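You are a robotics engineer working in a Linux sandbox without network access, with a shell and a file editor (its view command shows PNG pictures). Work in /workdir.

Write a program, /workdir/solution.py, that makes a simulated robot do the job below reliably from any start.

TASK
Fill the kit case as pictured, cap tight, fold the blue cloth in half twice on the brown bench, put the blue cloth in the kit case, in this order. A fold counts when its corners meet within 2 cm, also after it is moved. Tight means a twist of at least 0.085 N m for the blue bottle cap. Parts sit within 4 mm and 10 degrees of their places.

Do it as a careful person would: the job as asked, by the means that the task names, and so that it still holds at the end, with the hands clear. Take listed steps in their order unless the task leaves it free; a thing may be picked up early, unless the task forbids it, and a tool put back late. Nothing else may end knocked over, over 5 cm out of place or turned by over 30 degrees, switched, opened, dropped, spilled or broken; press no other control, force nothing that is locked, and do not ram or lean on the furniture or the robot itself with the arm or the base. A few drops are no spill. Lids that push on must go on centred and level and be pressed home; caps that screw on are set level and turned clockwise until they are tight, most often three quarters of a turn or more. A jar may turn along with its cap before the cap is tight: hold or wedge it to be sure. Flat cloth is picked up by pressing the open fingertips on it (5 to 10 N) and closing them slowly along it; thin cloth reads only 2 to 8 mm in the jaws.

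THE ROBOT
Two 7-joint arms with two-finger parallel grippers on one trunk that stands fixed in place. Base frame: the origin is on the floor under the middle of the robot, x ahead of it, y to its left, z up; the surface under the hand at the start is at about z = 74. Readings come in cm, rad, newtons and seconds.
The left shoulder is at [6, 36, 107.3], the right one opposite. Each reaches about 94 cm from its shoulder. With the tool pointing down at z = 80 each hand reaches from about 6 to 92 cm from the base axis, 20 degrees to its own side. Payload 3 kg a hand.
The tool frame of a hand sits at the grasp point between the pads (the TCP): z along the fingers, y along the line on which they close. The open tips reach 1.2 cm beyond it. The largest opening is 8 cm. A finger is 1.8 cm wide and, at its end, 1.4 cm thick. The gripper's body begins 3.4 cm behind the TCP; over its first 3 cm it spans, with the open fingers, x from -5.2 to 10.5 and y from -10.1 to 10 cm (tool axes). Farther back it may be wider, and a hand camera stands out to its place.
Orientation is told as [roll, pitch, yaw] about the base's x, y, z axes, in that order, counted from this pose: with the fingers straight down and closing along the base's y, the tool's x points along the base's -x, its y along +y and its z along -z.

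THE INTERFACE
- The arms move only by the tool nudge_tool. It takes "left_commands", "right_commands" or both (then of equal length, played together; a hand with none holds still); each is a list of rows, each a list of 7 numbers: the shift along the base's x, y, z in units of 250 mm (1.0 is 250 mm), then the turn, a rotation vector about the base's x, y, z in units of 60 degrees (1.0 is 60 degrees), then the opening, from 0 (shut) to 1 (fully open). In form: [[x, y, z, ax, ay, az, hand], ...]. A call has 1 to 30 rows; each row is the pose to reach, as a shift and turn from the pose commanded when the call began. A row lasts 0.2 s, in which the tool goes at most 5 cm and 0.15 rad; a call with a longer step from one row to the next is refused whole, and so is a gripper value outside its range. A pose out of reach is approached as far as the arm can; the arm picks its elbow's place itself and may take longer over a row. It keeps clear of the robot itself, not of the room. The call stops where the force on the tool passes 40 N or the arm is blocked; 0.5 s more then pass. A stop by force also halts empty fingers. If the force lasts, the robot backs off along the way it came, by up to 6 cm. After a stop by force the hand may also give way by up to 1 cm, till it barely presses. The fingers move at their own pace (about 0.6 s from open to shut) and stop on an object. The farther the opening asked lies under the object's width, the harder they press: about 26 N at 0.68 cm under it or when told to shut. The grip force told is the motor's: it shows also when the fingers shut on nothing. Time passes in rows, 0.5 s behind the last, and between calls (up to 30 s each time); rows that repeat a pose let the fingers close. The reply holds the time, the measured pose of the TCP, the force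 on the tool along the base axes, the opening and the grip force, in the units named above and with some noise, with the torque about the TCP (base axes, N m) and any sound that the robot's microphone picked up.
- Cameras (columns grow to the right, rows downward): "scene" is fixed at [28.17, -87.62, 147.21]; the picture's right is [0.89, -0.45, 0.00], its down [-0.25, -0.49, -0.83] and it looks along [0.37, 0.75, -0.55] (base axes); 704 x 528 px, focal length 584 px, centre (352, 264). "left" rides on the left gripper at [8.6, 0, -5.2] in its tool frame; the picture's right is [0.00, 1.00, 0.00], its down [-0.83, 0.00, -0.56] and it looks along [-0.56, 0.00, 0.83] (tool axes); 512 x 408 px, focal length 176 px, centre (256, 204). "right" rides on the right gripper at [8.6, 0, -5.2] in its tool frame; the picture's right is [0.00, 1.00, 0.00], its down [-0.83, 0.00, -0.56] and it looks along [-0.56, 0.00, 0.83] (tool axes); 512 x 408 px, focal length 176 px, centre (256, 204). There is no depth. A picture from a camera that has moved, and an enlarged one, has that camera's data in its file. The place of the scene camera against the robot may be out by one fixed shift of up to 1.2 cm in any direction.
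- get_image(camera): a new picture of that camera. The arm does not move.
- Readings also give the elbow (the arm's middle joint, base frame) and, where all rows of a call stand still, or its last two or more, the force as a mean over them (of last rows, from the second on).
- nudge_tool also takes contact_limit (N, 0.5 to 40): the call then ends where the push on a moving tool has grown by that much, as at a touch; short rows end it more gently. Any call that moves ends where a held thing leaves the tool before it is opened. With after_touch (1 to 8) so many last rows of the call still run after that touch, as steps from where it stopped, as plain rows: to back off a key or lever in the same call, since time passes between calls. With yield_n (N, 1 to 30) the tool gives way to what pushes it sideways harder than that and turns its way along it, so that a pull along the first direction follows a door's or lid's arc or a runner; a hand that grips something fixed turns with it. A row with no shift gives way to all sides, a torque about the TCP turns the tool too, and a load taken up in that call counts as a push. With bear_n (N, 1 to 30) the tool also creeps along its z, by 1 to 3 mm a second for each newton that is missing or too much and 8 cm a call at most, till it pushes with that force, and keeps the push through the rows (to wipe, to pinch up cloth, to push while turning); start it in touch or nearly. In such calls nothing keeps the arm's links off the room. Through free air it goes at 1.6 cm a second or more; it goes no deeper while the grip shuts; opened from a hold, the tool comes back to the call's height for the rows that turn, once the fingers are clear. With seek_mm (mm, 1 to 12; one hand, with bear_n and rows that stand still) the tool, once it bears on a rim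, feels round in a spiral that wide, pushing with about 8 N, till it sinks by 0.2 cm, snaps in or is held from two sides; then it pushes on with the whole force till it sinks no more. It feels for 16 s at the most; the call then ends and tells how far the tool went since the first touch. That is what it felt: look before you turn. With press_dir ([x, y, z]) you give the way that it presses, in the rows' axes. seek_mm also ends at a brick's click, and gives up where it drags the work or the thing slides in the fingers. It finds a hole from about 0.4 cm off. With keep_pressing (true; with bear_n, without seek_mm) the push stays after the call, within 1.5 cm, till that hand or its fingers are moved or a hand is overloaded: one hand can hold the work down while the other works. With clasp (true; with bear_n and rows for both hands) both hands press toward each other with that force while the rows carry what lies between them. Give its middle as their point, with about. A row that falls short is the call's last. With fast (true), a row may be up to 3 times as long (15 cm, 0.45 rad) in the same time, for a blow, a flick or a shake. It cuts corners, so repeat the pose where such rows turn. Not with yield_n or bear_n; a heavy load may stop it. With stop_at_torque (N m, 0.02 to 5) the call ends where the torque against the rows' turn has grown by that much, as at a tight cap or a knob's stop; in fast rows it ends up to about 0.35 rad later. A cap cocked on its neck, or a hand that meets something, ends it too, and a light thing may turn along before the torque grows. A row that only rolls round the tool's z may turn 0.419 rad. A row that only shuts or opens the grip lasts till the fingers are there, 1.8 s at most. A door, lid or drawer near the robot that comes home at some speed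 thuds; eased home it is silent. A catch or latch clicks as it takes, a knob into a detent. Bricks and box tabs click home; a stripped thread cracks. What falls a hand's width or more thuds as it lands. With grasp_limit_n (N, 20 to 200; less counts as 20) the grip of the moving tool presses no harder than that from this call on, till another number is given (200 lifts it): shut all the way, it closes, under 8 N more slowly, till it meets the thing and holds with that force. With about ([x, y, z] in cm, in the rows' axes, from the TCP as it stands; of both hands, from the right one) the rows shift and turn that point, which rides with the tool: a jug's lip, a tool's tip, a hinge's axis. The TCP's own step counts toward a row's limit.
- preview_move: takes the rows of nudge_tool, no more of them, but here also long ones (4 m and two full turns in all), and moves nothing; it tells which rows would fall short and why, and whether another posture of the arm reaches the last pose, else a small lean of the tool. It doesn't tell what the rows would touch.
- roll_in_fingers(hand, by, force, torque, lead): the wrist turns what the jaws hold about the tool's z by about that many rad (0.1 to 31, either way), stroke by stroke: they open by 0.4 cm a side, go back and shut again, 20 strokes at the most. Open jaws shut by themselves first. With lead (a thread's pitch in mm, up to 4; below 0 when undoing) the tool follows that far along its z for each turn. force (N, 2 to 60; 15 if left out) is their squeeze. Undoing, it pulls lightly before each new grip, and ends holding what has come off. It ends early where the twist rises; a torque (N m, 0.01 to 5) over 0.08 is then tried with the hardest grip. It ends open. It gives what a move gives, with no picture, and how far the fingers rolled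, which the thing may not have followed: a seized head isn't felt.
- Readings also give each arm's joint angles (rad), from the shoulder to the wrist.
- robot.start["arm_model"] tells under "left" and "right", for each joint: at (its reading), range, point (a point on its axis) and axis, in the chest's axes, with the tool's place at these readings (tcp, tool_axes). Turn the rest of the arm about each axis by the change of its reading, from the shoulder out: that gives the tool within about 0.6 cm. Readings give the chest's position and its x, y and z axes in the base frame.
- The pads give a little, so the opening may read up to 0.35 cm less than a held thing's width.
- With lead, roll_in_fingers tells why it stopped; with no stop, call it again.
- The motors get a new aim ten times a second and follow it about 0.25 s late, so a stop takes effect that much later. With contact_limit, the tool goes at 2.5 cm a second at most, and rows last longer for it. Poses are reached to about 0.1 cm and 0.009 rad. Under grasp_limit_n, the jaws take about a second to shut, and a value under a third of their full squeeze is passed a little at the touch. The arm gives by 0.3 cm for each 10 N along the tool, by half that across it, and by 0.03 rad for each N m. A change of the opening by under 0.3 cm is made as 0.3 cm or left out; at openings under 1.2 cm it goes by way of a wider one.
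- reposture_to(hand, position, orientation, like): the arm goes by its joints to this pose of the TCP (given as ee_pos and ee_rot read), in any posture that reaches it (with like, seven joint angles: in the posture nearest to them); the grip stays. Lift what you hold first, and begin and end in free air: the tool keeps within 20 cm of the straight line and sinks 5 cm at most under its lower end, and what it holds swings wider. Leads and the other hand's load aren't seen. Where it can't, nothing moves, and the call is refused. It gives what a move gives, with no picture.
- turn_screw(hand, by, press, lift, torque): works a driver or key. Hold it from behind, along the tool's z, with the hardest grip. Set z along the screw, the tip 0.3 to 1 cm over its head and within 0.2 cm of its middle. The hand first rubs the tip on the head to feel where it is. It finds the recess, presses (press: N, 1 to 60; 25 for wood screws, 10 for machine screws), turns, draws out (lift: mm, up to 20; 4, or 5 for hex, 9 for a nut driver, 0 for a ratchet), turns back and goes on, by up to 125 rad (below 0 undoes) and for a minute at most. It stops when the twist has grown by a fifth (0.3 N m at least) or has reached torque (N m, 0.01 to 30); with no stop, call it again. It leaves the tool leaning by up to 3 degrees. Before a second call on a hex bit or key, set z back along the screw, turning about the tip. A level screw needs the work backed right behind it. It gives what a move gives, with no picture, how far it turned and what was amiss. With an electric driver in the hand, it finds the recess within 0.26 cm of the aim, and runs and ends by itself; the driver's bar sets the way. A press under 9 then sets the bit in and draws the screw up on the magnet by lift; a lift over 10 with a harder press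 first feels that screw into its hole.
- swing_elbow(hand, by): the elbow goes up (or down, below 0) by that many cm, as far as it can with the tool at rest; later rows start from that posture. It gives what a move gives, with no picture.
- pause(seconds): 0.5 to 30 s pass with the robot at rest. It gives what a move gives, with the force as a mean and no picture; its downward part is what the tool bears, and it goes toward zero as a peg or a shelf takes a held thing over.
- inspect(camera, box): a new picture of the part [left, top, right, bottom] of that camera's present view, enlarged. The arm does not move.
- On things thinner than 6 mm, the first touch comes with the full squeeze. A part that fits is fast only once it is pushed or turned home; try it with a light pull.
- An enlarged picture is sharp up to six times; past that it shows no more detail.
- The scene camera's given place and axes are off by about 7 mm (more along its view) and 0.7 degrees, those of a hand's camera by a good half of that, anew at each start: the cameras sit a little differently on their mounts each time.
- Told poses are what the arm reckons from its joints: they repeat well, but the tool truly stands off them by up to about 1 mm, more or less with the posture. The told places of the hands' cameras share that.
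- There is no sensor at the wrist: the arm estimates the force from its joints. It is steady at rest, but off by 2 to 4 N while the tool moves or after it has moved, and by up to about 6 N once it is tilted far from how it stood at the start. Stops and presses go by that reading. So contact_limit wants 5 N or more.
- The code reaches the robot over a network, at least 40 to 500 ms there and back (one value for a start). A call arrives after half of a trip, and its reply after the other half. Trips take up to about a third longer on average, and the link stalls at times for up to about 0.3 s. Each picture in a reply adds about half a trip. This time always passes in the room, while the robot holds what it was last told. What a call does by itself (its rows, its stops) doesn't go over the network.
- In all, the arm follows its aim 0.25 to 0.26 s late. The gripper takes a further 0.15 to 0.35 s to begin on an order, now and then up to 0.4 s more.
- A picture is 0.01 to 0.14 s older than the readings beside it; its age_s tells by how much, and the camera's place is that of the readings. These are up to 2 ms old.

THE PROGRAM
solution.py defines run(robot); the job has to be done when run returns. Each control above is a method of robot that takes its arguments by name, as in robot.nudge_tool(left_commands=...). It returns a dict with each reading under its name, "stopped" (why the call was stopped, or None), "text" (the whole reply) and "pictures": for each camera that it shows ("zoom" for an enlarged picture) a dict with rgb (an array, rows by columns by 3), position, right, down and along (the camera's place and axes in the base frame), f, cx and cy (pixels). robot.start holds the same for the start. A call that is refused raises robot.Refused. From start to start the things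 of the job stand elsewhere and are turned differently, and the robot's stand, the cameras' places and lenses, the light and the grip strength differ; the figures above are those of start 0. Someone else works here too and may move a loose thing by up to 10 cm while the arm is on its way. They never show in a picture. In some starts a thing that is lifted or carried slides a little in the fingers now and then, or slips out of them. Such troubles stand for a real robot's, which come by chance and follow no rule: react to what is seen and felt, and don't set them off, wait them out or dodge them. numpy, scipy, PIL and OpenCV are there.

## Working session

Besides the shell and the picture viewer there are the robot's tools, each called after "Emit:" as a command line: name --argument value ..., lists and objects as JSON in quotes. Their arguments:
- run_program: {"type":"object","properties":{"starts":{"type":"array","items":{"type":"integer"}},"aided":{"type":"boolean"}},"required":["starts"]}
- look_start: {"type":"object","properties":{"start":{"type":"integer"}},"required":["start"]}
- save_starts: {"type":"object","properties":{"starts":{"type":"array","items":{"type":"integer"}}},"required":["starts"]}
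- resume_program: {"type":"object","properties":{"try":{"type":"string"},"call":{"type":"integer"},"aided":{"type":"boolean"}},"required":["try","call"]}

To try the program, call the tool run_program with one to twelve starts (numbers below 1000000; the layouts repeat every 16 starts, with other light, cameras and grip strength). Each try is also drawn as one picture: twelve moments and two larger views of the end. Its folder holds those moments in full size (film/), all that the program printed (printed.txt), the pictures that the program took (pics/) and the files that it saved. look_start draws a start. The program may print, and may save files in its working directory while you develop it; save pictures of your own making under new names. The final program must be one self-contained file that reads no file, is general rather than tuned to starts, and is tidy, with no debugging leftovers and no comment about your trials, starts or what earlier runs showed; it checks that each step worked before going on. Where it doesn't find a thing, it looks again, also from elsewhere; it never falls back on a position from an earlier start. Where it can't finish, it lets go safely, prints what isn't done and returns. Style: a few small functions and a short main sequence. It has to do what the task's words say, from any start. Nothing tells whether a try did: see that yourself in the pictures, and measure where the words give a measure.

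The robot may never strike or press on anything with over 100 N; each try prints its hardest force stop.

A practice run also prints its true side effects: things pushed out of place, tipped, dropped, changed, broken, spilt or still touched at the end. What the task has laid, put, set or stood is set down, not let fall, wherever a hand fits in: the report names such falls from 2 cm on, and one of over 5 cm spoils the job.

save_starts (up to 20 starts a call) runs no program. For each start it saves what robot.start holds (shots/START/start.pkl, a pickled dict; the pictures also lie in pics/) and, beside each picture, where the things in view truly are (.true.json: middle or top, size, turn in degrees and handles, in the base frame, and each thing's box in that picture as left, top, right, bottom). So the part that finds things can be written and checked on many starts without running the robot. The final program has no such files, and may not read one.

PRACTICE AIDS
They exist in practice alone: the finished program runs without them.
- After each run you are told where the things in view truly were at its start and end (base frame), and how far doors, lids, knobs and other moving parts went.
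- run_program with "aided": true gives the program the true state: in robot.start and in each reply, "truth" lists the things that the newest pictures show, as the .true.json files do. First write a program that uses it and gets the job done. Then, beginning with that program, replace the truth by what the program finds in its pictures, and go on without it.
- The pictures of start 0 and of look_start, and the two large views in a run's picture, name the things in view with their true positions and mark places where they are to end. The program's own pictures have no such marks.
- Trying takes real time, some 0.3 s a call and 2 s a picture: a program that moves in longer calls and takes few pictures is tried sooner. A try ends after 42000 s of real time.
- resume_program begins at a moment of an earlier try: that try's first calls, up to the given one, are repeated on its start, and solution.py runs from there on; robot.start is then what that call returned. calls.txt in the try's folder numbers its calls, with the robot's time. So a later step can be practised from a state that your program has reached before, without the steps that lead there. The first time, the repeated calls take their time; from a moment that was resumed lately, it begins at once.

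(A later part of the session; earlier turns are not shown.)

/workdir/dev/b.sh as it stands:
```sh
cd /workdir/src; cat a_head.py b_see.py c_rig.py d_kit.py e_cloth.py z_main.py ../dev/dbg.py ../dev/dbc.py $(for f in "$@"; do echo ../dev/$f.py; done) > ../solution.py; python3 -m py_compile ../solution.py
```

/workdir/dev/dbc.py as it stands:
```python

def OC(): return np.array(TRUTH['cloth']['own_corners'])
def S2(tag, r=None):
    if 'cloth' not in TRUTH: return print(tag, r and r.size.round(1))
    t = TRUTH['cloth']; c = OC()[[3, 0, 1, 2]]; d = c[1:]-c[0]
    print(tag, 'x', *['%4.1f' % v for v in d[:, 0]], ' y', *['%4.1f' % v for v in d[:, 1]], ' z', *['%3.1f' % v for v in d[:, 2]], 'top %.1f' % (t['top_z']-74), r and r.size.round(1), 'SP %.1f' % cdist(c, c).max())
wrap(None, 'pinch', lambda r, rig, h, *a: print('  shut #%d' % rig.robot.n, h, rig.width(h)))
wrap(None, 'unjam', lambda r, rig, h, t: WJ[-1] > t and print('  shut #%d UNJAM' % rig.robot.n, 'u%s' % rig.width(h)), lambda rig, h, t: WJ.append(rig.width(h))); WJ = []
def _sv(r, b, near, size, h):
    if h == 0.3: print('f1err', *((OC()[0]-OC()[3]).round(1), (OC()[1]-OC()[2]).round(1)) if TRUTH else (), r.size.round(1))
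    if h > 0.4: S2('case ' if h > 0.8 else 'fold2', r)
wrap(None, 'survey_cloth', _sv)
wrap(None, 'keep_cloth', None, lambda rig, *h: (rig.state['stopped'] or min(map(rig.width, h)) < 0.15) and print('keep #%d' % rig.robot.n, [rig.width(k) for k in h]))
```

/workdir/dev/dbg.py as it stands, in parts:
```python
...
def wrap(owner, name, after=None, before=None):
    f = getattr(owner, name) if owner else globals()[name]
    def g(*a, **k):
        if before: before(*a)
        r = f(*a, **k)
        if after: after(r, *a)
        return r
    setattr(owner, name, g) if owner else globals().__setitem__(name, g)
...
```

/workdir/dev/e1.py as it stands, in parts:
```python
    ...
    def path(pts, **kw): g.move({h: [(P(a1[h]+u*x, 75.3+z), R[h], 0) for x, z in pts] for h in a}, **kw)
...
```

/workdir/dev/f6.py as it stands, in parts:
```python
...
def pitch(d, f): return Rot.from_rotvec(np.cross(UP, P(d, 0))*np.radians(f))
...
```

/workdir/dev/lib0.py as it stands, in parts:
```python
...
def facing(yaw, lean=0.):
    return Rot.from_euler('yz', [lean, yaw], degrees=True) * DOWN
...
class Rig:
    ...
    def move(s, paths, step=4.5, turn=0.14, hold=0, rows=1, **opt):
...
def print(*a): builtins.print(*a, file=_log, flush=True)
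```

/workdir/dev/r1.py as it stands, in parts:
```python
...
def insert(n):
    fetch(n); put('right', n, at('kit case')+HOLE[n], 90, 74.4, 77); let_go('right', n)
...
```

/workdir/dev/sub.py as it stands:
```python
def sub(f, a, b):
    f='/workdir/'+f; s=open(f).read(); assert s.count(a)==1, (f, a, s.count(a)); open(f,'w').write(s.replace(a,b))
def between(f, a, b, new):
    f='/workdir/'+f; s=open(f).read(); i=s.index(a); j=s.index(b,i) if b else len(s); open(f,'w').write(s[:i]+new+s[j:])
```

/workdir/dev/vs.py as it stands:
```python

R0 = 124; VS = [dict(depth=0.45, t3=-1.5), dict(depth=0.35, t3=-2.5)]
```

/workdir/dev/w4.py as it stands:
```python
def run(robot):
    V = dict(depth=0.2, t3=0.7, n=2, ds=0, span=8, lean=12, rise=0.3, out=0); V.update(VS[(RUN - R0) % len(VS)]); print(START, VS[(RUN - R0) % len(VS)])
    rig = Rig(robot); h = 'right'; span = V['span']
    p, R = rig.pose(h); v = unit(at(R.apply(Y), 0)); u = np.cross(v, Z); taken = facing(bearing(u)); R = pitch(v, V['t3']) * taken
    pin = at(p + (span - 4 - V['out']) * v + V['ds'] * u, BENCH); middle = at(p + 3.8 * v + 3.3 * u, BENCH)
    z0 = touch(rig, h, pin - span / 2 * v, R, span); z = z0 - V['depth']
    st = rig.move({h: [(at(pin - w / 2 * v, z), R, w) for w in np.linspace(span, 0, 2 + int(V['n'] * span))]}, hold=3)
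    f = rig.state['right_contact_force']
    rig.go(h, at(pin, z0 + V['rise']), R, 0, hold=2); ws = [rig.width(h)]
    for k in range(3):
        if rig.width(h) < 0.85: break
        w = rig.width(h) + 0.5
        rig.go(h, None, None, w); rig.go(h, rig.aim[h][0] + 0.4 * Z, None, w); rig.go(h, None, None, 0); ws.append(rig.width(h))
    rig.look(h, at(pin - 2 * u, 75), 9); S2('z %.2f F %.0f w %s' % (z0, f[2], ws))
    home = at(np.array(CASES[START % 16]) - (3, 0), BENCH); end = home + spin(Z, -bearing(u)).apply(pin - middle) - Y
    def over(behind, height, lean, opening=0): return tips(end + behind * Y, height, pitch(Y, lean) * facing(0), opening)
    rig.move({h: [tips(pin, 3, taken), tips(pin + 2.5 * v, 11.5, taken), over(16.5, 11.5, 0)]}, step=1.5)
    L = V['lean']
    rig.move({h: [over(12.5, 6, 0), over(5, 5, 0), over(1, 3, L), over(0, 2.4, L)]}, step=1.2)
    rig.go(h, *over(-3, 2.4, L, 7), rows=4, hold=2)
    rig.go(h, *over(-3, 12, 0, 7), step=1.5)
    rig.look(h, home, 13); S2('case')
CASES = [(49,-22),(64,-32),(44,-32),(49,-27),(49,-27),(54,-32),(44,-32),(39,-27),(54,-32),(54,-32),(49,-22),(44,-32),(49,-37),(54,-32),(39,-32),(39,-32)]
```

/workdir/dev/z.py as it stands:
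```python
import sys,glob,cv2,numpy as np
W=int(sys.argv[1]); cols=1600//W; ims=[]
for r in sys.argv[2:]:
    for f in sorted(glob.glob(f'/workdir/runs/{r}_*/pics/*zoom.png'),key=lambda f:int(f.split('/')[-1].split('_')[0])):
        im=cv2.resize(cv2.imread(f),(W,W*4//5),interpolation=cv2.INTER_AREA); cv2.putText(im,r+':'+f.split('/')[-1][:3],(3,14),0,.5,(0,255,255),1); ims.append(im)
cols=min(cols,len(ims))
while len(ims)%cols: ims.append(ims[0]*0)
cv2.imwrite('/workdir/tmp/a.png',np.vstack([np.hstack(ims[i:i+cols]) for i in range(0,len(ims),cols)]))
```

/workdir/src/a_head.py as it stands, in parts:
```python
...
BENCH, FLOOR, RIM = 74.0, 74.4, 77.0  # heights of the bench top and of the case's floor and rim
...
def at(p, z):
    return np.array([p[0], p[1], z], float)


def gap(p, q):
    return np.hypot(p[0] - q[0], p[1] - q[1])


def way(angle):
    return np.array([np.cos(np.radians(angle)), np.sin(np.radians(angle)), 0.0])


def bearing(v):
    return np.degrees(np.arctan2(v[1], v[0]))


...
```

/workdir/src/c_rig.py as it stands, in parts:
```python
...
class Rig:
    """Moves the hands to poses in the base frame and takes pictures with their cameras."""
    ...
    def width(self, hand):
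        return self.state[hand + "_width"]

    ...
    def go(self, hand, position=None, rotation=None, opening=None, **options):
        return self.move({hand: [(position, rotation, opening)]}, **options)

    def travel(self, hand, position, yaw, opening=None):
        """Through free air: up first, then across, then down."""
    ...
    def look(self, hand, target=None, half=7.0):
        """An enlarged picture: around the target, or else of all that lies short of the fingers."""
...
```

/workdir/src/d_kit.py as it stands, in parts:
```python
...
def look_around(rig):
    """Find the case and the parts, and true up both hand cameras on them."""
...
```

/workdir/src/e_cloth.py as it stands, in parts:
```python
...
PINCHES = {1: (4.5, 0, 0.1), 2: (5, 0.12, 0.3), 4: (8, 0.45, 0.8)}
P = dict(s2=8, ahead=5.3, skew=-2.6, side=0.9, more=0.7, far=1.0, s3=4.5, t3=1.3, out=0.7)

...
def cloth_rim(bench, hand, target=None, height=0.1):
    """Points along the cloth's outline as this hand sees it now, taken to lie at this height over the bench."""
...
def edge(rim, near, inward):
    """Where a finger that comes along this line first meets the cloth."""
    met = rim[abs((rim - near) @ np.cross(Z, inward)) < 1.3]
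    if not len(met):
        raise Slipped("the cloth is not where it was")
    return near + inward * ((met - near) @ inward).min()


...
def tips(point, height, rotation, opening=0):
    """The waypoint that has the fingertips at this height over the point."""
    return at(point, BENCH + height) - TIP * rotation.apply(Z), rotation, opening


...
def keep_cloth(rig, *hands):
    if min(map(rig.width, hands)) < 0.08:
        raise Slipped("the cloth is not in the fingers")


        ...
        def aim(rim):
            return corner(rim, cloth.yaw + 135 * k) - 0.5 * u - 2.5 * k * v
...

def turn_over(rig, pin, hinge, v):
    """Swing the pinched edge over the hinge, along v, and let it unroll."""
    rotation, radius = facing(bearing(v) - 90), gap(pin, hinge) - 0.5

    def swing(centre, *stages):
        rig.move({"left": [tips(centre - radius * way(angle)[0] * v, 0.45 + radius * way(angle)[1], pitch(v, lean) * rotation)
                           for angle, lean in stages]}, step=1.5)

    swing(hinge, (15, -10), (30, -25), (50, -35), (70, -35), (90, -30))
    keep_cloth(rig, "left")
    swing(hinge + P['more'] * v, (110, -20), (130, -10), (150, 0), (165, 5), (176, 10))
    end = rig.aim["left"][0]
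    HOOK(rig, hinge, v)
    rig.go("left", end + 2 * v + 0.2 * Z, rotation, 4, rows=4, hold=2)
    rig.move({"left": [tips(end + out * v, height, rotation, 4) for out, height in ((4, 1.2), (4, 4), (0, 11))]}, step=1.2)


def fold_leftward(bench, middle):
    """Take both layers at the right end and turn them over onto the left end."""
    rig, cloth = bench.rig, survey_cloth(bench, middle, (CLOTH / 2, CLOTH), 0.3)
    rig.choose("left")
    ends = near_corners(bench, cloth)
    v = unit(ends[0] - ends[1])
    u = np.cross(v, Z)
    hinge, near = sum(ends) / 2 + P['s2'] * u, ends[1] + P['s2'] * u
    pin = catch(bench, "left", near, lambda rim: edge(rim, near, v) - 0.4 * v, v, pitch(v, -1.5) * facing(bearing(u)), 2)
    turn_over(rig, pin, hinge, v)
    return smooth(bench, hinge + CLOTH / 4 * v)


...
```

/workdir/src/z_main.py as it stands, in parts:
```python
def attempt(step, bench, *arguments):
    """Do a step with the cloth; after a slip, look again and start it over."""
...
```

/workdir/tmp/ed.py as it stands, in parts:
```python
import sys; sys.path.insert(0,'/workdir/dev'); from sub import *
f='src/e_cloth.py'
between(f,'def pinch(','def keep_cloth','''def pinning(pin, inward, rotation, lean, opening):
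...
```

View /workdir/tmp/a.png

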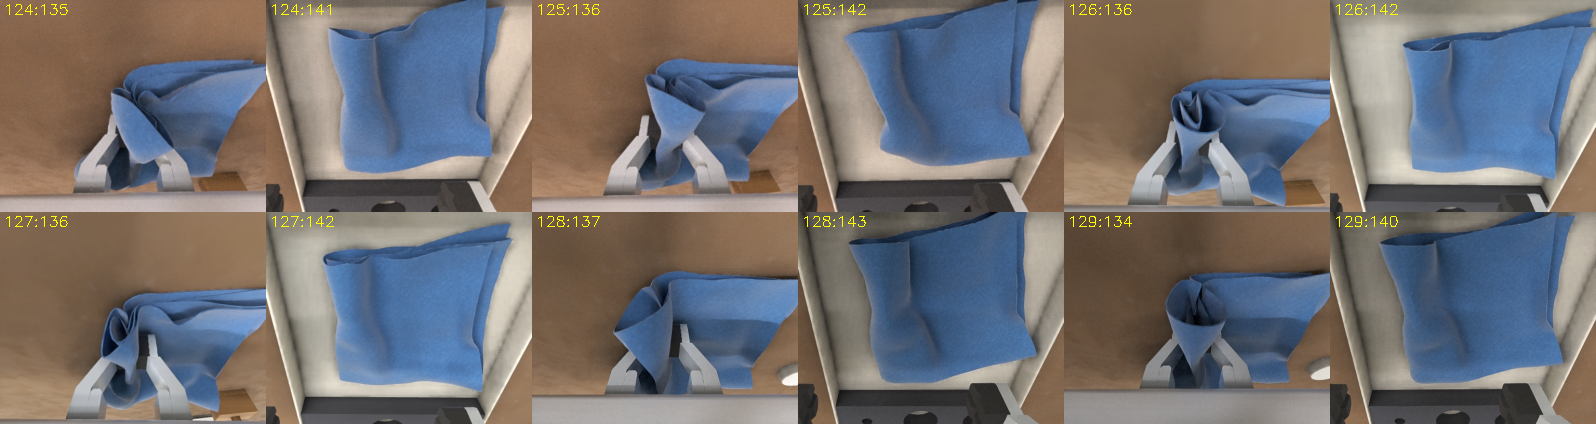

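```bash
cd /workdir; python3 - <<'E'
import sys; sys.path.insert(0,'dev')
from sub import *
sub('dev/w4.py',"""S2('case')
""","""S2('case')
    for H, L, dx, dy in V.get('strokes', ()):
        a = OC()[3]; q = at(a + (dx, -dy, 0), BENCH); R = facing(90 * V.get('turn', 0))
        rig.move({h: [tips(q, 5, R, 1), tips(q, 2, R, 1)]}, step=1.5)
        rig.move({h: [tips(q, 0.4 + H, R, 1)]}, step=0.3, hold=2); f = rig.state['right_contact_force']
        rig.move({h: [tips(q + L * Y, 0.4 + H, R, 1)]}, step=0.2, hold=2); g = rig.state['right_contact_force']
        rig.move({h: [tips(q + L * Y, 2, R, 1), tips(q + L * Y, 8, R, 1)]}, step=1.5)
        rig.look(h, q, 9); S2('\\n   %s F %s %s A %s' % ((H, L), f[2], g, (OC()[3] - a)[:2]))
""")
E
echo "
R0 = 130; VS = [dict(depth=0.45, t3=-1.5, strokes=[(H, 1.2, 4, 5.5) for H in (0.55, 0.42, 0.3)]), dict(depth=0.45, t3=-0.7, strokes=[(H, 1.5, 3, 4.5) for H in (0.35, 0.2)])]" > dev/vs.py
sh dev/b.sh m h0 vs w4
```

```text
(no output)
```

Emit:
resume_program --try "123_start45" --call 98 --aided true

```text
start 45: the program ran to its end; ended at 279 s after 28 calls; force stops 0; side effects: none; picture: runs/130_start45/film.png
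truly, at the start (base frame, cm): silver dip bottle middle [49.0, 33.4, 77.6], turned 43.0 degrees; red polish pot middle [53.9, 23.8, 76.1], turned -135.0 degrees; round brush middle [63.9, 19.2, 79.2], turned 95.0 degrees; blue bottle cap middle [47.2, 21.2, 74.8], turned 39.0 degrees; white pot lid middle [64.5, 34.8, 74.5], turned 169.0 degrees; blue cloth middle [57.0, -3.2, 74.0], its own corners [[39.2, 10.2, 74.1], [43.6, -19.8, 74.1], [73.7, -16.0, 74.1], [69.4, 13.9, 74.1]], 100% lying open; brown bench top [69.0, -2.0, 74.0], turned -90.0 degrees; kit case top [51.0, -32.0, 74.4], turned -90.0 degrees; brush block middle [63.9, 19.2, 75.2], turned -85.0 degrees; kit case middle [54.0, -32.0, 75.5], turned -90.0 degrees; care kit leaflet middle [88.5, 1.6, 87.3], turned -79.0 degrees
truly, at the end (base frame, cm): silver dip bottle middle [49.0, 33.4, 77.6], turned 43.0 degrees; red polish pot middle [53.9, 23.8, 76.1], turned -135.0 degrees; round brush middle [63.9, 19.2, 79.2], turned 95.0 degrees; blue bottle cap middle [47.2, 21.2, 74.8], turned 39.0 degrees; white pot lid middle [64.5, 34.8, 74.5], turned 169.0 degrees; blue cloth middle [50.2, -31.0, 75.0], its own corners [[42.0, -25.0, 74.6], [42.2, -25.1, 75.4], [42.2, -25.6, 75.5], [43.0, -24.8, 74.5]], 25% lying open; brown bench top [69.0, -2.0, 74.0], turned -90.0 degrees; kit case top [51.0, -32.0, 74.4], turned -90.0 degrees; kit case middle [54.0, -32.0, 75.5], turned -90.0 degrees
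```

Emit:
resume_program --try "123_start61" --call 97 --aided true

```text
start 61: the program ran to its end; ended at 292 s after 23 calls; force stops 0; side effects: none; picture: runs/131_start61/film.png
truly, at the start (base frame, cm): silver dip bottle middle [49.0, 33.4, 77.6], turned 43.0 degrees; red polish pot middle [53.9, 23.8, 76.1], turned -135.0 degrees; round brush middle [63.9, 19.2, 79.2], turned 95.0 degrees; blue bottle cap middle [47.2, 21.2, 74.8], turned 39.0 degrees; white pot lid middle [64.5, 34.8, 74.5], turned 169.0 degrees; blue cloth middle [57.0, -3.2, 74.0], its own corners [[39.2, 10.2, 74.1], [43.6, -19.8, 74.1], [73.7, -16.0, 74.1], [69.4, 13.9, 74.1]], 100% lying open; brown bench top [69.0, -2.0, 74.0], turned -90.0 degrees; kit case top [51.0, -32.0, 74.4], turned -90.0 degrees; brush block middle [63.9, 19.2, 75.2], turned -85.0 degrees; kit case middle [54.0, -32.0, 75.5], turned -90.0 degrees
truly, at the end (base frame, cm): silver dip bottle middle [49.0, 33.4, 77.6], turned 43.0 degrees; red polish pot middle [53.9, 23.8, 76.1], turned -135.0 degrees; round brush middle [63.9, 19.2, 79.2], turned 95.0 degrees; blue bottle cap middle [47.2, 21.2, 74.8], turned 39.0 degrees; white pot lid middle [64.5, 34.8, 74.5], turned 169.0 degrees; blue cloth middle [50.3, -29.2, 74.9], its own corners [[41.9, -22.7, 74.5], [42.4, -22.7, 75.4], [42.6, -23.7, 75.4], [43.4, -22.7, 74.5]], 26% lying open; brown bench top [69.0, -2.0, 74.0], turned -90.0 degrees; kit case top [51.0, -32.0, 74.4], turned -90.0 degrees; kit case middle [54.0, -32.0, 75.5], turned -90.0 degrees
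```

```bash
cd /workdir; cat runs/13[01]_*/log.txt; python3 dev/z.py 320 130 131
```

```text
 45 {'depth': 0.45, 't3': -1.5, 'strokes': [(0.55, 1.2, 4, 5.5), (0.42, 1.2, 4, 5.5), (0.3, 1.2, 4, 5.5)]}
238 z 75.37 F 12 w [0.45] x  0.2  0.4  0.8  y  0.9  1.2  0.2  z 0.0 1.2 1.4 top 4.6 None SP 1.7
253 case x -0.9 -0.7 -0.8  y -0.3 -0.3 -1.3  z 0.1 0.9 1.0 top 3.5 None SP 1.8
262 
   (0.55, 1.2) F 0.5 [1.6, -2.3, 0.2] A [0. 0.] x -0.9 -0.7 -0.8  y -0.3 -0.3 -1.3  z 0.1 0.9 1.0 top 3.5 None SP 1.8
270 
   (0.42, 1.2) F 0.8 [-0.4, -1.3, -0.4] A [0. 0.] x -0.9 -0.7 -0.7  y -0.3 -0.3 -1.0  z 0.1 0.9 1.0 top 3.4 None SP 1.6
279 
   (0.3, 1.2) F 2.3 [2.0, -2.6, 3.4] A [0.3 1.1] x -1.0 -0.8 -0.8  y -0.2 -0.3 -0.8  z 0.1 0.9 1.0 top 3.1 None SP 1.5
 61 {'depth': 0.45, 't3': -0.7, 'strokes': [(0.35, 1.5, 3, 4.5), (0.2, 1.5, 3, 4.5)]}
254 z 75.45 F 12 w [0.44] x -0.1  0.6  1.0  y  1.2  1.0 -0.1  z 0.0 0.9 0.7 top 4.2 None SP 1.8
271 case x -1.5 -1.1 -0.6  y -0.1 -0.2 -1.3  z 0.0 0.9 0.8 top 3.6 None SP 1.7
281 
   (0.35, 1.5) F 5.6 [-1.0, -2.7, 3.0] A [0.2 1.4] x -1.5 -1.0 -0.7  y  0.0 -0.1 -1.1  z 0.0 0.9 0.9 top 3.5 None SP 1.6
292 
   (0.2, 1.5) F 6.5 [-3.0, -4.2, 8.4] A [0.2 1.5] x -1.5 -1.0 -0.8  y  0.0  0.0 -1.0  z 0.0 0.9 0.9 top 3.3 None SP 1.6
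```

View /workdir/tmp/a.png

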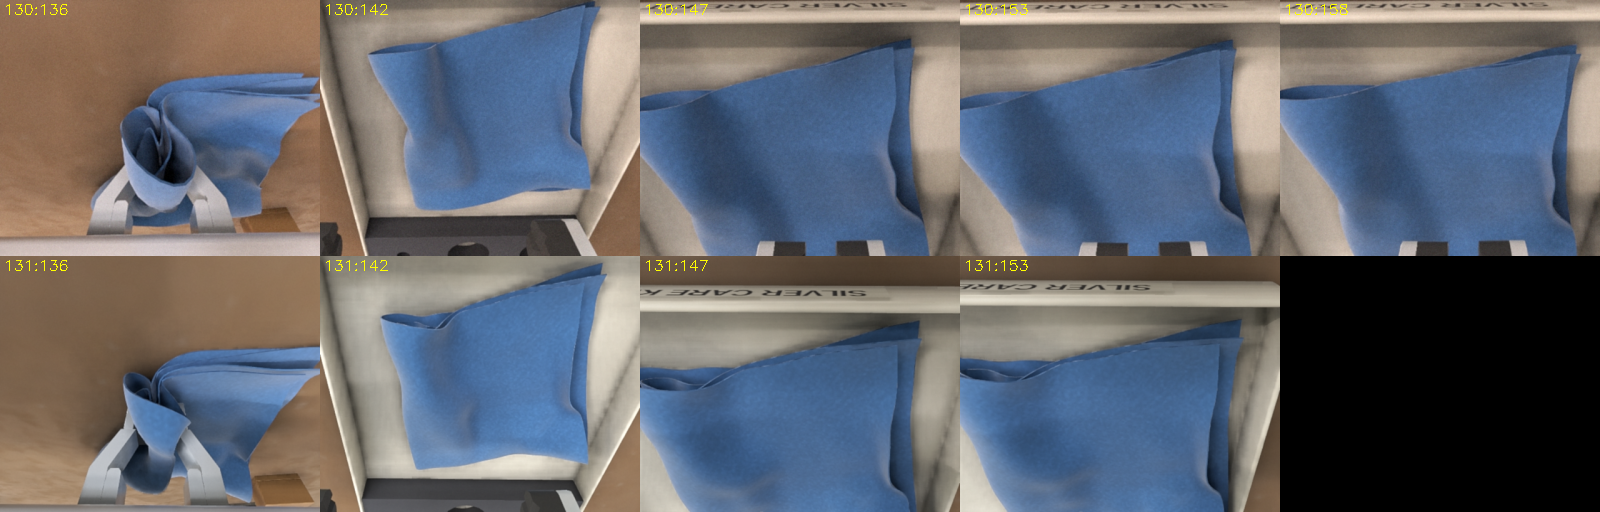

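```bash
cd /workdir; python3 - <<'E'
import sys; sys.path.insert(0,'dev')
from sub import *
f='src/e_cloth.py'
s=open(f).read()
a=s.index('def turn_over('); b=s.index('def fold_leftward(')
s=s[:a]+'''def crease_shortfall(bench, hinge, v):
    """How far the crease still has to roll along v, as the right hand sees it."""
    bench.rig.travel("right", at(hinge - 5.5 * v, 92), bearing(v), 8)
    near = hinge - 5 * np.cross(v, Z)
    return (near - edge(cloth_rim(bench, "right", height=0.3), near, v)) @ v + P['crease']


def turn_over(bench, pin, hinge, v):
    """Swing the pinched edge over the hinge, draw it on along v till the crease lies there, and let it unroll."""
    rig, rotation, radius = bench.rig, facing(bearing(v) - 90), gap(pin, hinge) - 0.5

    def swing(centre, *stages):
        rig.move({"left": [tips(centre - radius * way(angle)[0] * v, 0.45 + radius * way(angle)[1], pitch(v, lean) * rotation)
                           for angle, lean in stages]}, step=1.5)

    swing(hinge, (15, -10), (30, -25), (50, -35), (70, -35), (90, -30))
    keep_cloth(rig, "left")
    swing(hinge + P['more'] * v, (110, -20), (130, -10), (150, 0), (165, 5), (176, 10))
    end = rig.aim["left"][0] + np.clip(P['gain'] * crease_shortfall(bench, hinge, v), 0, 4) * v
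    rig.go("left", end, step=0.5)
    HOOK(bench, hinge, v)
    rig.go("left", end + 2 * v + 0.2 * Z, rotation, 4, rows=4, hold=2)
    rig.move({"left": [tips(end + out * v, height, rotation, 4) for out, height in ((P['a'] - 1, 1.2), (P['a'] - 1, 4), (0, 11))]}, step=1.2)


'''+s[b:]
open(f,'w').write(s)
sub(f,"turn_over(rig, pin, hinge, v)","turn_over(bench, pin, hinge, v)")
sub(f,"side=0.9, more=0.7, far=1.0, s3=4.5, t3=1.3, out=0.7","side=0.5, more=-0.8, crease=0.3, gain=1.8, a=5.8, far=1.0, s3=4.5, t3=-1.2, out=0.7")
E
cat > dev/v.py <<'E'

VS = [dict(a=5.8), dict(a=6.6)]
def run(robot):
    rig = Rig(robot); bench = look_around(rig)
    v = VS[VAR % len(VS)]; P.update(v); print('variant', v); print('mounts', rig.mount['right'].round(3).tolist(), rig.mount['left'].round(3).tolist())
    PINCHES[2] = (P.get('a', 5), *PINCHES[2][1:])
    try: attempt(stow, bench, attempt(fold_leftward, bench, attempt(fold_toward_robot, bench)))
    except Failed as e: print('FAILED', e)
def _pk(r, b, h, near, aim, inward, rot, layers):
    if layers > 1: b.rig.look(h, r, 7)
    if layers == 4: S2('pinched')
wrap(None, 'catch', _pk)
CR = []
wrap(None, 'crease_shortfall', lambda r, *a: CR.append(r))
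def HOOK(bench, hinge, v):
    crease_shortfall(bench, hinge, v); c = OC()[[3, 0, 1, 2]] - hinge
    print('crease #%d' % bench.rig.robot.n, np.array(CR), 'w', bench.rig.width('left'), 'v', c @ v, 'z', c[:, 2])
E
sh dev/b.sh v
```

```text
(no output)
```

Emit:
run_program --starts '[32,35,36,42,44,45,48,51,52,58,60,61]' --aided true

```text
start 32: the program ran to its end; ended at 281 s after 125 calls; force stops 0; side effects: none; picture: runs/132_start32/film.png
truly, at the start (base frame, cm): silver dip bottle middle [71.6, 45.4, 77.6], turned 162.0 degrees; red polish pot middle [42.6, 40.7, 76.1], turned 57.0 degrees; round brush middle [70.7, 36.8, 79.2], turned 89.0 degrees; blue bottle cap middle [42.3, 31.1, 74.8], turned 29.0 degrees; white pot lid middle [52.6, 33.1, 74.5], turned 79.0 degrees; blue cloth middle [51.8, 6.5, 74.0], its own corners [[35.5, 21.6, 74.1], [36.8, -8.7, 74.1], [67.1, -8.0, 74.1], [65.9, 22.2, 74.1]], 100% lying open; brown bench top [64.0, 8.0, 74.0], turned -90.0 degrees; kit case top [46.0, -22.0, 74.4], turned -90.0 degrees; brush block middle [70.7, 36.8, 75.2], turned -91.0 degrees; kit case middle [49.0, -22.0, 75.5], turned -90.0 degrees
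truly, at the end (base frame, cm): silver dip bottle middle [71.6, 45.4, 77.6], turned 162.0 degrees; red polish pot middle [42.6, 40.7, 76.1], turned 57.0 degrees; round brush middle [70.7, 36.8, 79.2], turned 89.0 degrees; blue bottle cap middle [42.3, 31.1, 74.8], turned 29.0 degrees; white pot lid middle [52.6, 33.1, 74.5], turned 79.0 degrees; blue cloth middle [45.6, -22.4, 75.3], its own corners [[37.9, -16.6, 74.6], [38.6, -16.4, 74.9], [37.9, -17.7, 75.0], [37.2, -16.5, 74.5]], 23% lying open; brown bench top [64.0, 8.0, 74.0], turned -90.0 degrees; kit case top [46.0, -22.0, 74.4], turned -90.0 degrees; kit case middle [49.0, -22.0, 75.5], turned -90.0 degrees; care kit leaflet middle [84.4, -3.9, 87.3], turned -85.0 degrees; brush block middle [70.7, 36.8, 75.2], turned -91.0 degrees

start 35: the program ran to its end; ended at 257 s after 123 calls; force stops 0; side effects: none; picture: runs/132_start35/film.png
truly, at the start (base frame, cm): silver dip bottle middle [39.7, 26.0, 77.6], turned 147.0 degrees; red polish pot middle [69.7, 16.3, 76.2], turned 85.0 degrees; round brush middle [51.9, 34.3, 79.2], turned 119.0 degrees; blue bottle cap middle [64.9, 40.7, 74.8], turned 70.0 degrees; white pot lid middle [40.7, 39.2, 74.5], turned 68.0 degrees; blue cloth middle [57.2, 5.3, 74.0], its own corners [[40.7, 20.2, 74.1], [42.4, -10.0, 74.1], [72.7, -9.0, 74.1], [71.1, 21.2, 74.1]], 100% lying open; brown bench top [64.0, 3.0, 74.0], turned -90.0 degrees; kit case top [46.0, -27.0, 74.4], turned -90.0 degrees; care kit leaflet middle [83.7, -9.0, 87.3], turned -94.0 degrees; kit case middle [49.0, -27.0, 75.5], turned -90.0 degrees; brush block middle [51.9, 34.3, 75.2], turned -61.0 degrees
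truly, at the end (base frame, cm): silver dip bottle middle [39.7, 26.0, 77.6], turned 147.0 degrees; red polish pot middle [62.3, 15.0, 76.1], turned 84.0 degrees; round brush middle [51.9, 34.3, 79.2], turned 119.0 degrees; blue bottle cap middle [64.9, 40.7, 74.8], turned 70.0 degrees; white pot lid middle [40.7, 39.2, 74.5], turned 68.0 degrees; blue cloth middle [45.8, -26.9, 75.0], its own corners [[37.8, -21.3, 74.7], [38.0, -21.5, 75.4], [36.3, -24.7, 74.9], [37.3, -21.3, 74.5]], 26% lying open; brown bench top [64.0, 3.0, 74.0], turned -90.0 degrees; kit case top [46.0, -27.0, 74.4], turned -90.0 degrees; kit case middle [49.0, -27.0, 75.5], turned -90.0 degrees; brush block middle [51.9, 34.3, 75.2], turned -61.0 degrees; care kit leaflet middle [83.7, -9.0, 87.3], turned -94.0 degrees

start 36: the program ran to its end; ended at 228 s after 119 calls; force stops 0; side effects: none; picture: runs/132_start36/film.png
truly, at the start (base frame, cm): silver dip bottle middle [42.5, 38.1, 77.6], turned -62.0 degrees; red polish pot middle [51.6, 26.2, 76.1], turned -141.0 degrees; round brush middle [58.8, 34.0, 79.2], turned 97.0 degrees; blue bottle cap middle [57.8, 27.0, 74.8], turned -94.0 degrees; white pot lid middle [41.2, 30.8, 74.5], turned 141.0 degrees; blue cloth middle [49.1, 2.2, 74.0], its own corners [[33.4, 17.9, 74.1], [33.5, -12.3, 74.1], [63.8, -12.9, 74.1], [63.8, 17.4, 74.1]], 100% lying open; brown bench top [64.0, 3.0, 74.0], turned -90.0 degrees; kit case top [46.0, -27.0, 74.4], turned -90.0 degrees; brush block middle [58.8, 34.0, 75.2], turned -83.0 degrees; kit case middle [49.0, -27.0, 75.5], turned -90.0 degrees; care kit leaflet middle [85.4, 14.3, 87.3], turned -95.0 degrees
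truly, at the end (base frame, cm): silver dip bottle middle [42.5, 38.1, 77.6], turned -62.0 degrees; red polish pot middle [51.6, 26.2, 76.1], turned -141.0 degrees; round brush middle [58.8, 34.0, 79.2], turned 97.0 degrees; blue bottle cap middle [57.8, 27.0, 74.8], turned -94.0 degrees; white pot lid middle [41.2, 30.8, 74.5], turned 141.0 degrees; blue cloth middle [45.7, -27.3, 75.5], its own corners [[38.3, -19.8, 74.7], [38.6, -23.0, 75.2], [38.2, -24.1, 75.3], [38.4, -20.0, 74.5]], 24% lying open; brown bench top [64.0, 3.0, 74.0], turned -90.0 degrees; kit case top [46.0, -27.0, 74.4], turned -90.0 degrees; kit case middle [49.0, -27.0, 75.5], turned -90.0 degrees; brush block middle [58.8, 34.0, 75.2], turned -83.0 degrees

start 42: the program ran to its end; ended at 270 s after 120 calls; force stops 0; side effects: none; picture: runs/132_start42/film.png
truly, at the start (base frame, cm): silver dip bottle middle [39.0, 36.7, 77.6], turned -144.0 degrees; red polish pot middle [48.9, 32.5, 76.1], turned -74.0 degrees; round brush middle [51.5, 39.3, 79.2], turned 96.0 degrees; blue bottle cap middle [42.9, 53.5, 74.8], turned 52.0 degrees; white pot lid middle [35.7, 28.6, 74.5], turned -115.0 degrees; blue cloth middle [53.0, 6.7, 74.0], its own corners [[36.9, 22.0, 74.1], [37.7, -8.2, 74.1], [68.1, -8.0, 74.1], [67.3, 22.2, 74.1]], 100% lying open; brown bench top [64.0, 8.0, 74.0], turned -90.0 degrees; kit case top [46.0, -22.0, 74.4], turned -90.0 degrees; brush block middle [51.5, 39.3, 75.2], turned -84.0 degrees; kit case middle [49.0, -22.0, 75.5], turned -90.0 degrees; care kit leaflet middle [82.1, 19.5, 87.3], turned -103.0 degrees
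truly, at the end (base frame, cm): silver dip bottle middle [39.0, 36.7, 77.6], turned -144.0 degrees; red polish pot middle [48.9, 32.5, 76.1], turned -74.0 degrees; round brush middle [51.5, 39.3, 79.2], turned 96.0 degrees; blue bottle cap middle [42.9, 53.5, 74.8], turned 52.0 degrees; white pot lid middle [35.7, 28.6, 74.5], turned -115.0 degrees; blue cloth middle [45.7, -21.9, 75.3], its own corners [[37.8, -15.5, 75.1], [38.8, -15.4, 75.2], [38.6, -16.7, 75.3], [37.8, -15.7, 74.5]], 24% lying open; brown bench top [64.0, 8.0, 74.0], turned -90.0 degrees; kit case top [46.0, -22.0, 74.4], turned -90.0 degrees; kit case middle [49.0, -22.0, 75.5], turned -90.0 degrees; brush block middle [51.5, 39.3, 75.2], turned -84.0 degrees

start 44: the program ran to its end; ended at 250 s after 119 calls; force stops 0; side effects: none; picture: runs/132_start44/film.png
truly, at the start (base frame, cm): silver dip bottle middle [64.6, 27.8, 77.6], turned -18.0 degrees; red polish pot middle [48.7, 21.5, 76.1], turned 161.0 degrees; round brush middle [70.7, 20.5, 79.2], turned 67.0 degrees; blue bottle cap middle [58.5, 32.6, 74.8], turned -101.0 degrees; white pot lid middle [44.9, 28.4, 74.5], turned -148.0 degrees; blue cloth middle [49.7, -7.0, 74.0], its own corners [[31.3, 5.4, 74.1], [37.2, -24.3, 74.1], [67.1, -18.9, 74.1], [61.2, 10.8, 74.1]], 100% lying open; brown bench top [64.0, -7.0, 74.0], turned -90.0 degrees; kit case top [46.0, -37.0, 74.4], turned -90.0 degrees; brush block middle [70.7, 20.5, 75.2], turned -113.0 degrees; kit case middle [49.0, -37.0, 75.5], turned -90.0 degrees; care kit leaflet middle [84.4, -12.4, 87.3], turned -87.0 degrees
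truly, at the end (base frame, cm): silver dip bottle middle [64.6, 27.8, 77.6], turned -18.0 degrees; red polish pot middle [48.7, 21.5, 76.1], turned 161.0 degrees; round brush middle [70.7, 20.5, 79.2], turned 67.0 degrees; blue bottle cap middle [58.5, 32.6, 74.8], turned -101.0 degrees; white pot lid middle [44.9, 28.4, 74.5], turned -148.0 degrees; blue cloth middle [44.8, -37.2, 75.1], its own corners [[36.7, -30.8, 75.1], [36.8, -32.4, 75.6], [36.9, -33.5, 75.4], [36.6, -30.8, 74.5]], 25% lying open; brown bench top [64.0, -7.0, 74.0], turned -90.0 degrees; kit case top [46.0, -37.0, 74.4], turned -90.0 degrees; kit case middle [49.0, -37.0, 75.5], turned -90.0 degrees; care kit leaflet middle [84.4, -12.4, 87.3], turned -87.0 degrees

start 45: the program ran to its end; ended at 257 s after 110 calls; force stops 0; side effects: none; picture: runs/132_start45/film.png
truly, at the start (base frame, cm): silver dip bottle middle [49.0, 33.4, 77.6], turned 43.0 degrees; red polish pot middle [53.9, 23.8, 76.1], turned -135.0 degrees; round brush middle [63.9, 19.2, 79.2], turned 95.0 degrees; blue bottle cap middle [47.2, 21.2, 74.8], turned 39.0 degrees; white pot lid middle [64.5, 34.8, 74.5], turned 169.0 degrees; blue cloth middle [57.0, -3.2, 74.0], its own corners [[39.2, 10.2, 74.1], [43.6, -19.8, 74.1], [73.7, -16.0, 74.1], [69.4, 13.9, 74.1]], 100% lying open; brown bench top [69.0, -2.0, 74.0], turned -90.0 degrees; kit case top [51.0, -32.0, 74.4], turned -90.0 degrees; brush block middle [63.9, 19.2, 75.2], turned -85.0 degrees; kit case middle [54.0, -32.0, 75.5], turned -90.0 degrees; care kit leaflet middle [88.5, 1.6, 87.3], turned -79.0 degrees
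truly, at the end (base frame, cm): silver dip bottle middle [49.0, 33.4, 77.6], turned 43.0 degrees; red polish pot middle [53.9, 23.8, 76.1], turned -135.0 degrees; round brush middle [63.9, 19.2, 79.2], turned 95.0 degrees; blue bottle cap middle [47.2, 21.2, 74.8], turned 39.0 degrees; white pot lid middle [64.5, 34.8, 74.5], turned 169.0 degrees; blue cloth middle [50.2, -31.5, 75.1], its own corners [[41.8, -26.4, 74.6], [41.1, -28.2, 74.9], [40.6, -31.1, 74.5], [42.0, -26.2, 74.5]], 26% lying open; brown bench top [69.0, -2.0, 74.0], turned -90.0 degrees; kit case top [51.0, -32.0, 74.4], turned -90.0 degrees; kit case middle [54.0, -32.0, 75.5], turned -90.0 degrees

start 48: the program ran to its end; ended at 256 s after 112 calls; force stops 1, the hardest at 44 N; side effects: none; picture: runs/132_start48/film.png
truly, at the start (base frame, cm): silver dip bottle middle [71.6, 45.4, 77.6], turned 162.0 degrees; red polish pot middle [42.6, 40.7, 76.1], turned 57.0 degrees; round brush middle [70.7, 36.8, 79.2], turned 89.0 degrees; blue bottle cap middle [42.3, 31.1, 74.8], turned 29.0 degrees; white pot lid middle [52.6, 33.1, 74.5], turned 79.0 degrees; blue cloth middle [51.8, 6.5, 74.0], its own corners [[35.5, 21.6, 74.1], [36.8, -8.7, 74.1], [67.1, -8.0, 74.1], [65.9, 22.2, 74.1]], 100% lying open; brown bench top [64.0, 8.0, 74.0], turned -90.0 degrees; kit case top [46.0, -22.0, 74.4], turned -90.0 degrees; care kit leaflet middle [84.4, -3.9, 87.3], turned -85.0 degrees; brush block middle [70.7, 36.8, 75.2], turned -91.0 degrees; kit case middle [49.0, -22.0, 75.5], turned -90.0 degrees
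truly, at the end (base frame, cm): silver dip bottle middle [71.6, 45.4, 77.6], turned 162.0 degrees; red polish pot middle [42.6, 40.7, 76.1], turned 57.0 degrees; round brush middle [70.7, 36.8, 79.2], turned 89.0 degrees; blue bottle cap middle [42.3, 31.1, 74.8], turned 29.0 degrees; white pot lid middle [52.6, 33.1, 74.5], turned 79.0 degrees; blue cloth middle [46.0, -21.1, 75.1], its own corners [[39.1, -13.7, 74.5], [39.1, -15.5, 75.5], [38.3, -16.5, 75.3], [37.9, -13.8, 74.5]], 26% lying open; brown bench top [64.0, 8.0, 74.0], turned -90.0 degrees; kit case top [46.0, -22.0, 74.4], turned -90.0 degrees; kit case middle [49.0, -22.0, 75.5], turned -90.0 degrees; care kit leaflet middle [84.4, -3.9, 87.3], turned -85.0 degrees; brush block middle [70.7, 36.8, 75.2], turned -91.0 degrees

start 51: the program ran to its end; ended at 306 s after 125 calls; force stops 1, the hardest at 44 N; side effects: none; picture: runs/132_start51/film.png
truly, at the start (base frame, cm): silver dip bottle middle [39.7, 26.0, 77.6], turned 147.0 degrees; red polish pot middle [69.7, 16.2, 76.2], turned 85.0 degrees; round brush middle [51.9, 34.2, 79.2], turned 119.0 degrees; blue bottle cap middle [64.9, 40.7, 74.8], turned 70.0 degrees; white pot lid middle [40.7, 39.1, 74.5], turned 68.0 degrees; blue cloth middle [57.2, 5.3, 74.0], its own corners [[40.7, 20.2, 74.1], [42.4, -10.1, 74.1], [72.7, -9.0, 74.1], [71.1, 21.2, 74.1]], 100% lying open; brown bench top [64.0, 3.0, 74.0], turned -90.0 degrees; care kit leaflet middle [83.7, -9.0, 87.3], turned -94.0 degrees; kit case middle [49.0, -27.0, 75.5], turned -90.0 degrees; brush block middle [51.9, 34.2, 75.2], turned -61.0 degrees
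truly, at the end (base frame, cm): silver dip bottle middle [39.7, 26.0, 77.6], turned 147.0 degrees; red polish pot middle [62.2, 14.8, 76.1], turned 85.0 degrees; round brush middle [51.9, 34.2, 79.2], turned 119.0 degrees; blue bottle cap middle [64.9, 40.7, 74.8], turned 70.0 degrees; white pot lid middle [40.7, 39.1, 74.5], turned 68.0 degrees; blue cloth middle [45.4, -25.7, 75.0], its own corners [[36.7, -19.7, 74.5], [37.7, -19.5, 75.5], [37.1, -22.8, 75.4], [38.0, -19.4, 74.5]], 26% lying open; brown bench top [64.0, 3.0, 74.0], turned -90.0 degrees; kit case top [46.0, -27.0, 74.4], turned -90.0 degrees; kit case middle [49.0, -27.0, 75.5], turned -90.0 degrees; brush block middle [51.9, 34.2, 75.2], turned -61.0 degrees; care kit leaflet middle [83.7, -9.0, 87.3], turned -94.0 degrees

start 52: the program ran to its end; ended at 223 s after 110 calls; force stops 0; side effects: none; picture: runs/132_start52/film.png
truly, at the start (base frame, cm): silver dip bottle middle [42.5, 38.1, 77.6], turned -62.0 degrees; red polish pot middle [51.6, 26.2, 76.1], turned -141.0 degrees; round brush middle [58.8, 34.0, 79.2], turned 97.0 degrees; blue bottle cap middle [57.8, 27.0, 74.8], turned -94.0 degrees; white pot lid middle [41.2, 30.8, 74.5], turned 141.0 degrees; blue cloth middle [49.1, 2.2, 74.0], its own corners [[33.4, 17.9, 74.1], [33.5, -12.3, 74.1], [63.8, -12.9, 74.1], [63.8, 17.4, 74.1]], 100% lying open; brown bench top [64.0, 3.0, 74.0], turned -90.0 degrees; kit case top [46.0, -27.0, 74.4], turned -90.0 degrees; brush block middle [58.8, 34.0, 75.2], turned -83.0 degrees; kit case middle [49.0, -27.0, 75.5], turned -90.0 degrees; care kit leaflet middle [85.4, 14.3, 87.3], turned -95.0 degrees
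truly, at the end (base frame, cm): silver dip bottle middle [42.5, 38.1, 77.6], turned -62.0 degrees; red polish pot middle [51.6, 26.2, 76.1], turned -141.0 degrees; round brush middle [58.8, 34.0, 79.2], turned 97.0 degrees; blue bottle cap middle [57.8, 27.0, 74.8], turned -94.0 degrees; white pot lid middle [41.2, 30.8, 74.5], turned 141.0 degrees; blue cloth middle [45.6, -27.0, 75.3], its own corners [[37.0, -21.7, 74.5], [37.9, -21.4, 75.2], [38.4, -22.7, 75.4], [37.6, -21.6, 74.5]], 23% lying open; brown bench top [64.0, 3.0, 74.0], turned -90.0 degrees; kit case top [46.0, -27.0, 74.4], turned -90.0 degrees; kit case middle [49.0, -27.0, 75.5], turned -90.0 degrees; brush block middle [58.8, 34.0, 75.2], turned -83.0 degrees

start 58: the program ran to its end; ended at 254 s after 117 calls; force stops 0; side effects: none; picture: runs/132_start58/film.png
truly, at the start (base frame, cm): silver dip bottle middle [39.0, 36.8, 77.6], turned -144.0 degrees; red polish pot middle [48.9, 32.5, 76.1], turned -74.0 degrees; round brush middle [51.5, 39.3, 79.2], turned 96.0 degrees; blue bottle cap middle [42.9, 53.5, 74.8], turned 52.0 degrees; white pot lid middle [35.7, 28.7, 74.5], turned -115.0 degrees; blue cloth middle [53.0, 6.7, 74.0], its own corners [[36.9, 22.0, 74.1], [37.7, -8.2, 74.1], [68.1, -8.0, 74.1], [67.3, 22.2, 74.1]], 100% lying open; brown bench top [64.0, 8.0, 74.0], turned -90.0 degrees; kit case top [46.0, -22.0, 74.4], turned -90.0 degrees; brush block middle [51.5, 39.3, 75.2], turned -84.0 degrees; kit case middle [49.0, -22.0, 75.5], turned -90.0 degrees; care kit leaflet middle [82.1, 19.6, 87.3], turned -103.0 degrees
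truly, at the end (base frame, cm): silver dip bottle middle [39.0, 36.8, 77.6], turned -144.0 degrees; red polish pot middle [48.9, 32.5, 76.1], turned -74.0 degrees; round brush middle [51.5, 39.3, 79.2], turned 96.0 degrees; blue bottle cap middle [42.9, 53.5, 74.8], turned 52.0 degrees; white pot lid middle [35.7, 28.7, 74.5], turned -115.0 degrees; blue cloth middle [45.5, -20.6, 75.1], its own corners [[37.4, -14.2, 74.7], [37.6, -15.7, 74.8], [37.3, -16.9, 75.0], [37.1, -14.3, 74.5]], 26% lying open; brown bench top [64.0, 8.0, 74.0], turned -90.0 degrees; kit case top [46.0, -22.0, 74.4], turned -90.0 degrees; kit case middle [49.0, -22.0, 75.5], turned -90.0 degrees; brush block middle [51.5, 39.3, 75.2], turned -84.0 degrees

start 60: the program ran to its end; ended at 254 s after 116 calls; force stops 1, the hardest at 40 N; side effects: none; picture: runs/132_start60/film.png
truly, at the start (base frame, cm): silver dip bottle middle [64.6, 27.9, 77.6], turned -18.0 degrees; red polish pot middle [48.7, 21.5, 76.1], turned 161.0 degrees; round brush middle [70.7, 20.5, 79.2], turned 67.0 degrees; blue bottle cap middle [58.5, 32.6, 74.8], turned -101.0 degrees; white pot lid middle [44.9, 28.4, 74.5], turned -148.0 degrees; blue cloth middle [49.7, -7.0, 74.0], its own corners [[31.3, 5.4, 74.1], [37.2, -24.3, 74.1], [67.1, -18.9, 74.1], [61.2, 10.8, 74.1]], 100% lying open; brown bench top [64.0, -7.0, 74.0], turned -90.0 degrees; kit case top [46.0, -37.0, 74.4], turned -90.0 degrees; care kit leaflet middle [84.4, -12.3, 87.3], turned -87.0 degrees; kit case middle [49.0, -37.0, 75.5], turned -90.0 degrees; brush block middle [70.7, 20.5, 75.2], turned -113.0 degrees
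truly, at the end (base frame, cm): silver dip bottle middle [64.6, 27.9, 77.6], turned -18.0 degrees; red polish pot middle [48.7, 21.5, 76.1], turned 161.0 degrees; round brush middle [70.7, 20.5, 79.2], turned 67.0 degrees; blue bottle cap middle [58.5, 32.6, 74.8], turned -101.0 degrees; white pot lid middle [44.9, 28.4, 74.5], turned -148.0 degrees; blue cloth middle [45.7, -36.3, 75.0], its own corners [[37.7, -29.6, 74.6], [37.6, -30.9, 75.3], [37.8, -32.2, 75.4], [38.0, -29.6, 74.5]], 26% lying open; brown bench top [64.0, -7.0, 74.0], turned -90.0 degrees; kit case top [46.0, -37.0, 74.4], turned -90.0 degrees; kit case middle [49.0, -37.0, 75.5], turned -90.0 degrees; care kit leaflet middle [84.4, -12.3, 87.3], turned -87.0 degrees

start 61: the program ran to its end; ended at 276 s after 111 calls; force stops 2, the hardest at 56 N; side effects: none; picture: runs/132_start61/film.png
truly, at the start (base frame, cm): silver dip bottle middle [49.0, 33.4, 77.6], turned 43.0 degrees; red polish pot middle [53.9, 23.8, 76.1], turned -135.0 degrees; round brush middle [63.9, 19.2, 79.2], turned 95.0 degrees; blue bottle cap middle [47.2, 21.2, 74.8], turned 39.0 degrees; white pot lid middle [64.5, 34.8, 74.5], turned 169.0 degrees; blue cloth middle [57.0, -3.2, 74.0], its own corners [[39.2, 10.2, 74.1], [43.6, -19.8, 74.1], [73.7, -16.0, 74.1], [69.4, 13.9, 74.1]], 100% lying open; brown bench top [69.0, -2.0, 74.0], turned -90.0 degrees; kit case top [51.0, -32.0, 74.4], turned -90.0 degrees; brush block middle [63.9, 19.2, 75.2], turned -85.0 degrees; kit case middle [54.0, -32.0, 75.5], turned -90.0 degrees
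truly, at the end (base frame, cm): silver dip bottle middle [49.0, 33.4, 77.6], turned 43.0 degrees; red polish pot middle [53.9, 23.8, 76.1], turned -135.0 degrees; round brush middle [63.9, 19.2, 79.2], turned 95.0 degrees; blue bottle cap middle [47.2, 21.2, 74.8], turned 39.0 degrees; white pot lid middle [64.5, 34.8, 74.5], turned 169.0 degrees; blue cloth middle [50.6, -31.5, 75.1], its own corners [[42.3, -24.1, 74.5], [43.1, -25.5, 75.6], [43.6, -28.0, 75.3], [43.2, -24.2, 74.5]], 26% lying open; brown bench top [69.0, -2.0, 74.0], turned -90.0 degrees; kit case top [51.0, -32.0, 74.4], turned -90.0 degrees; kit case middle [54.0, -32.0, 75.5], turned -90.0 degrees
```

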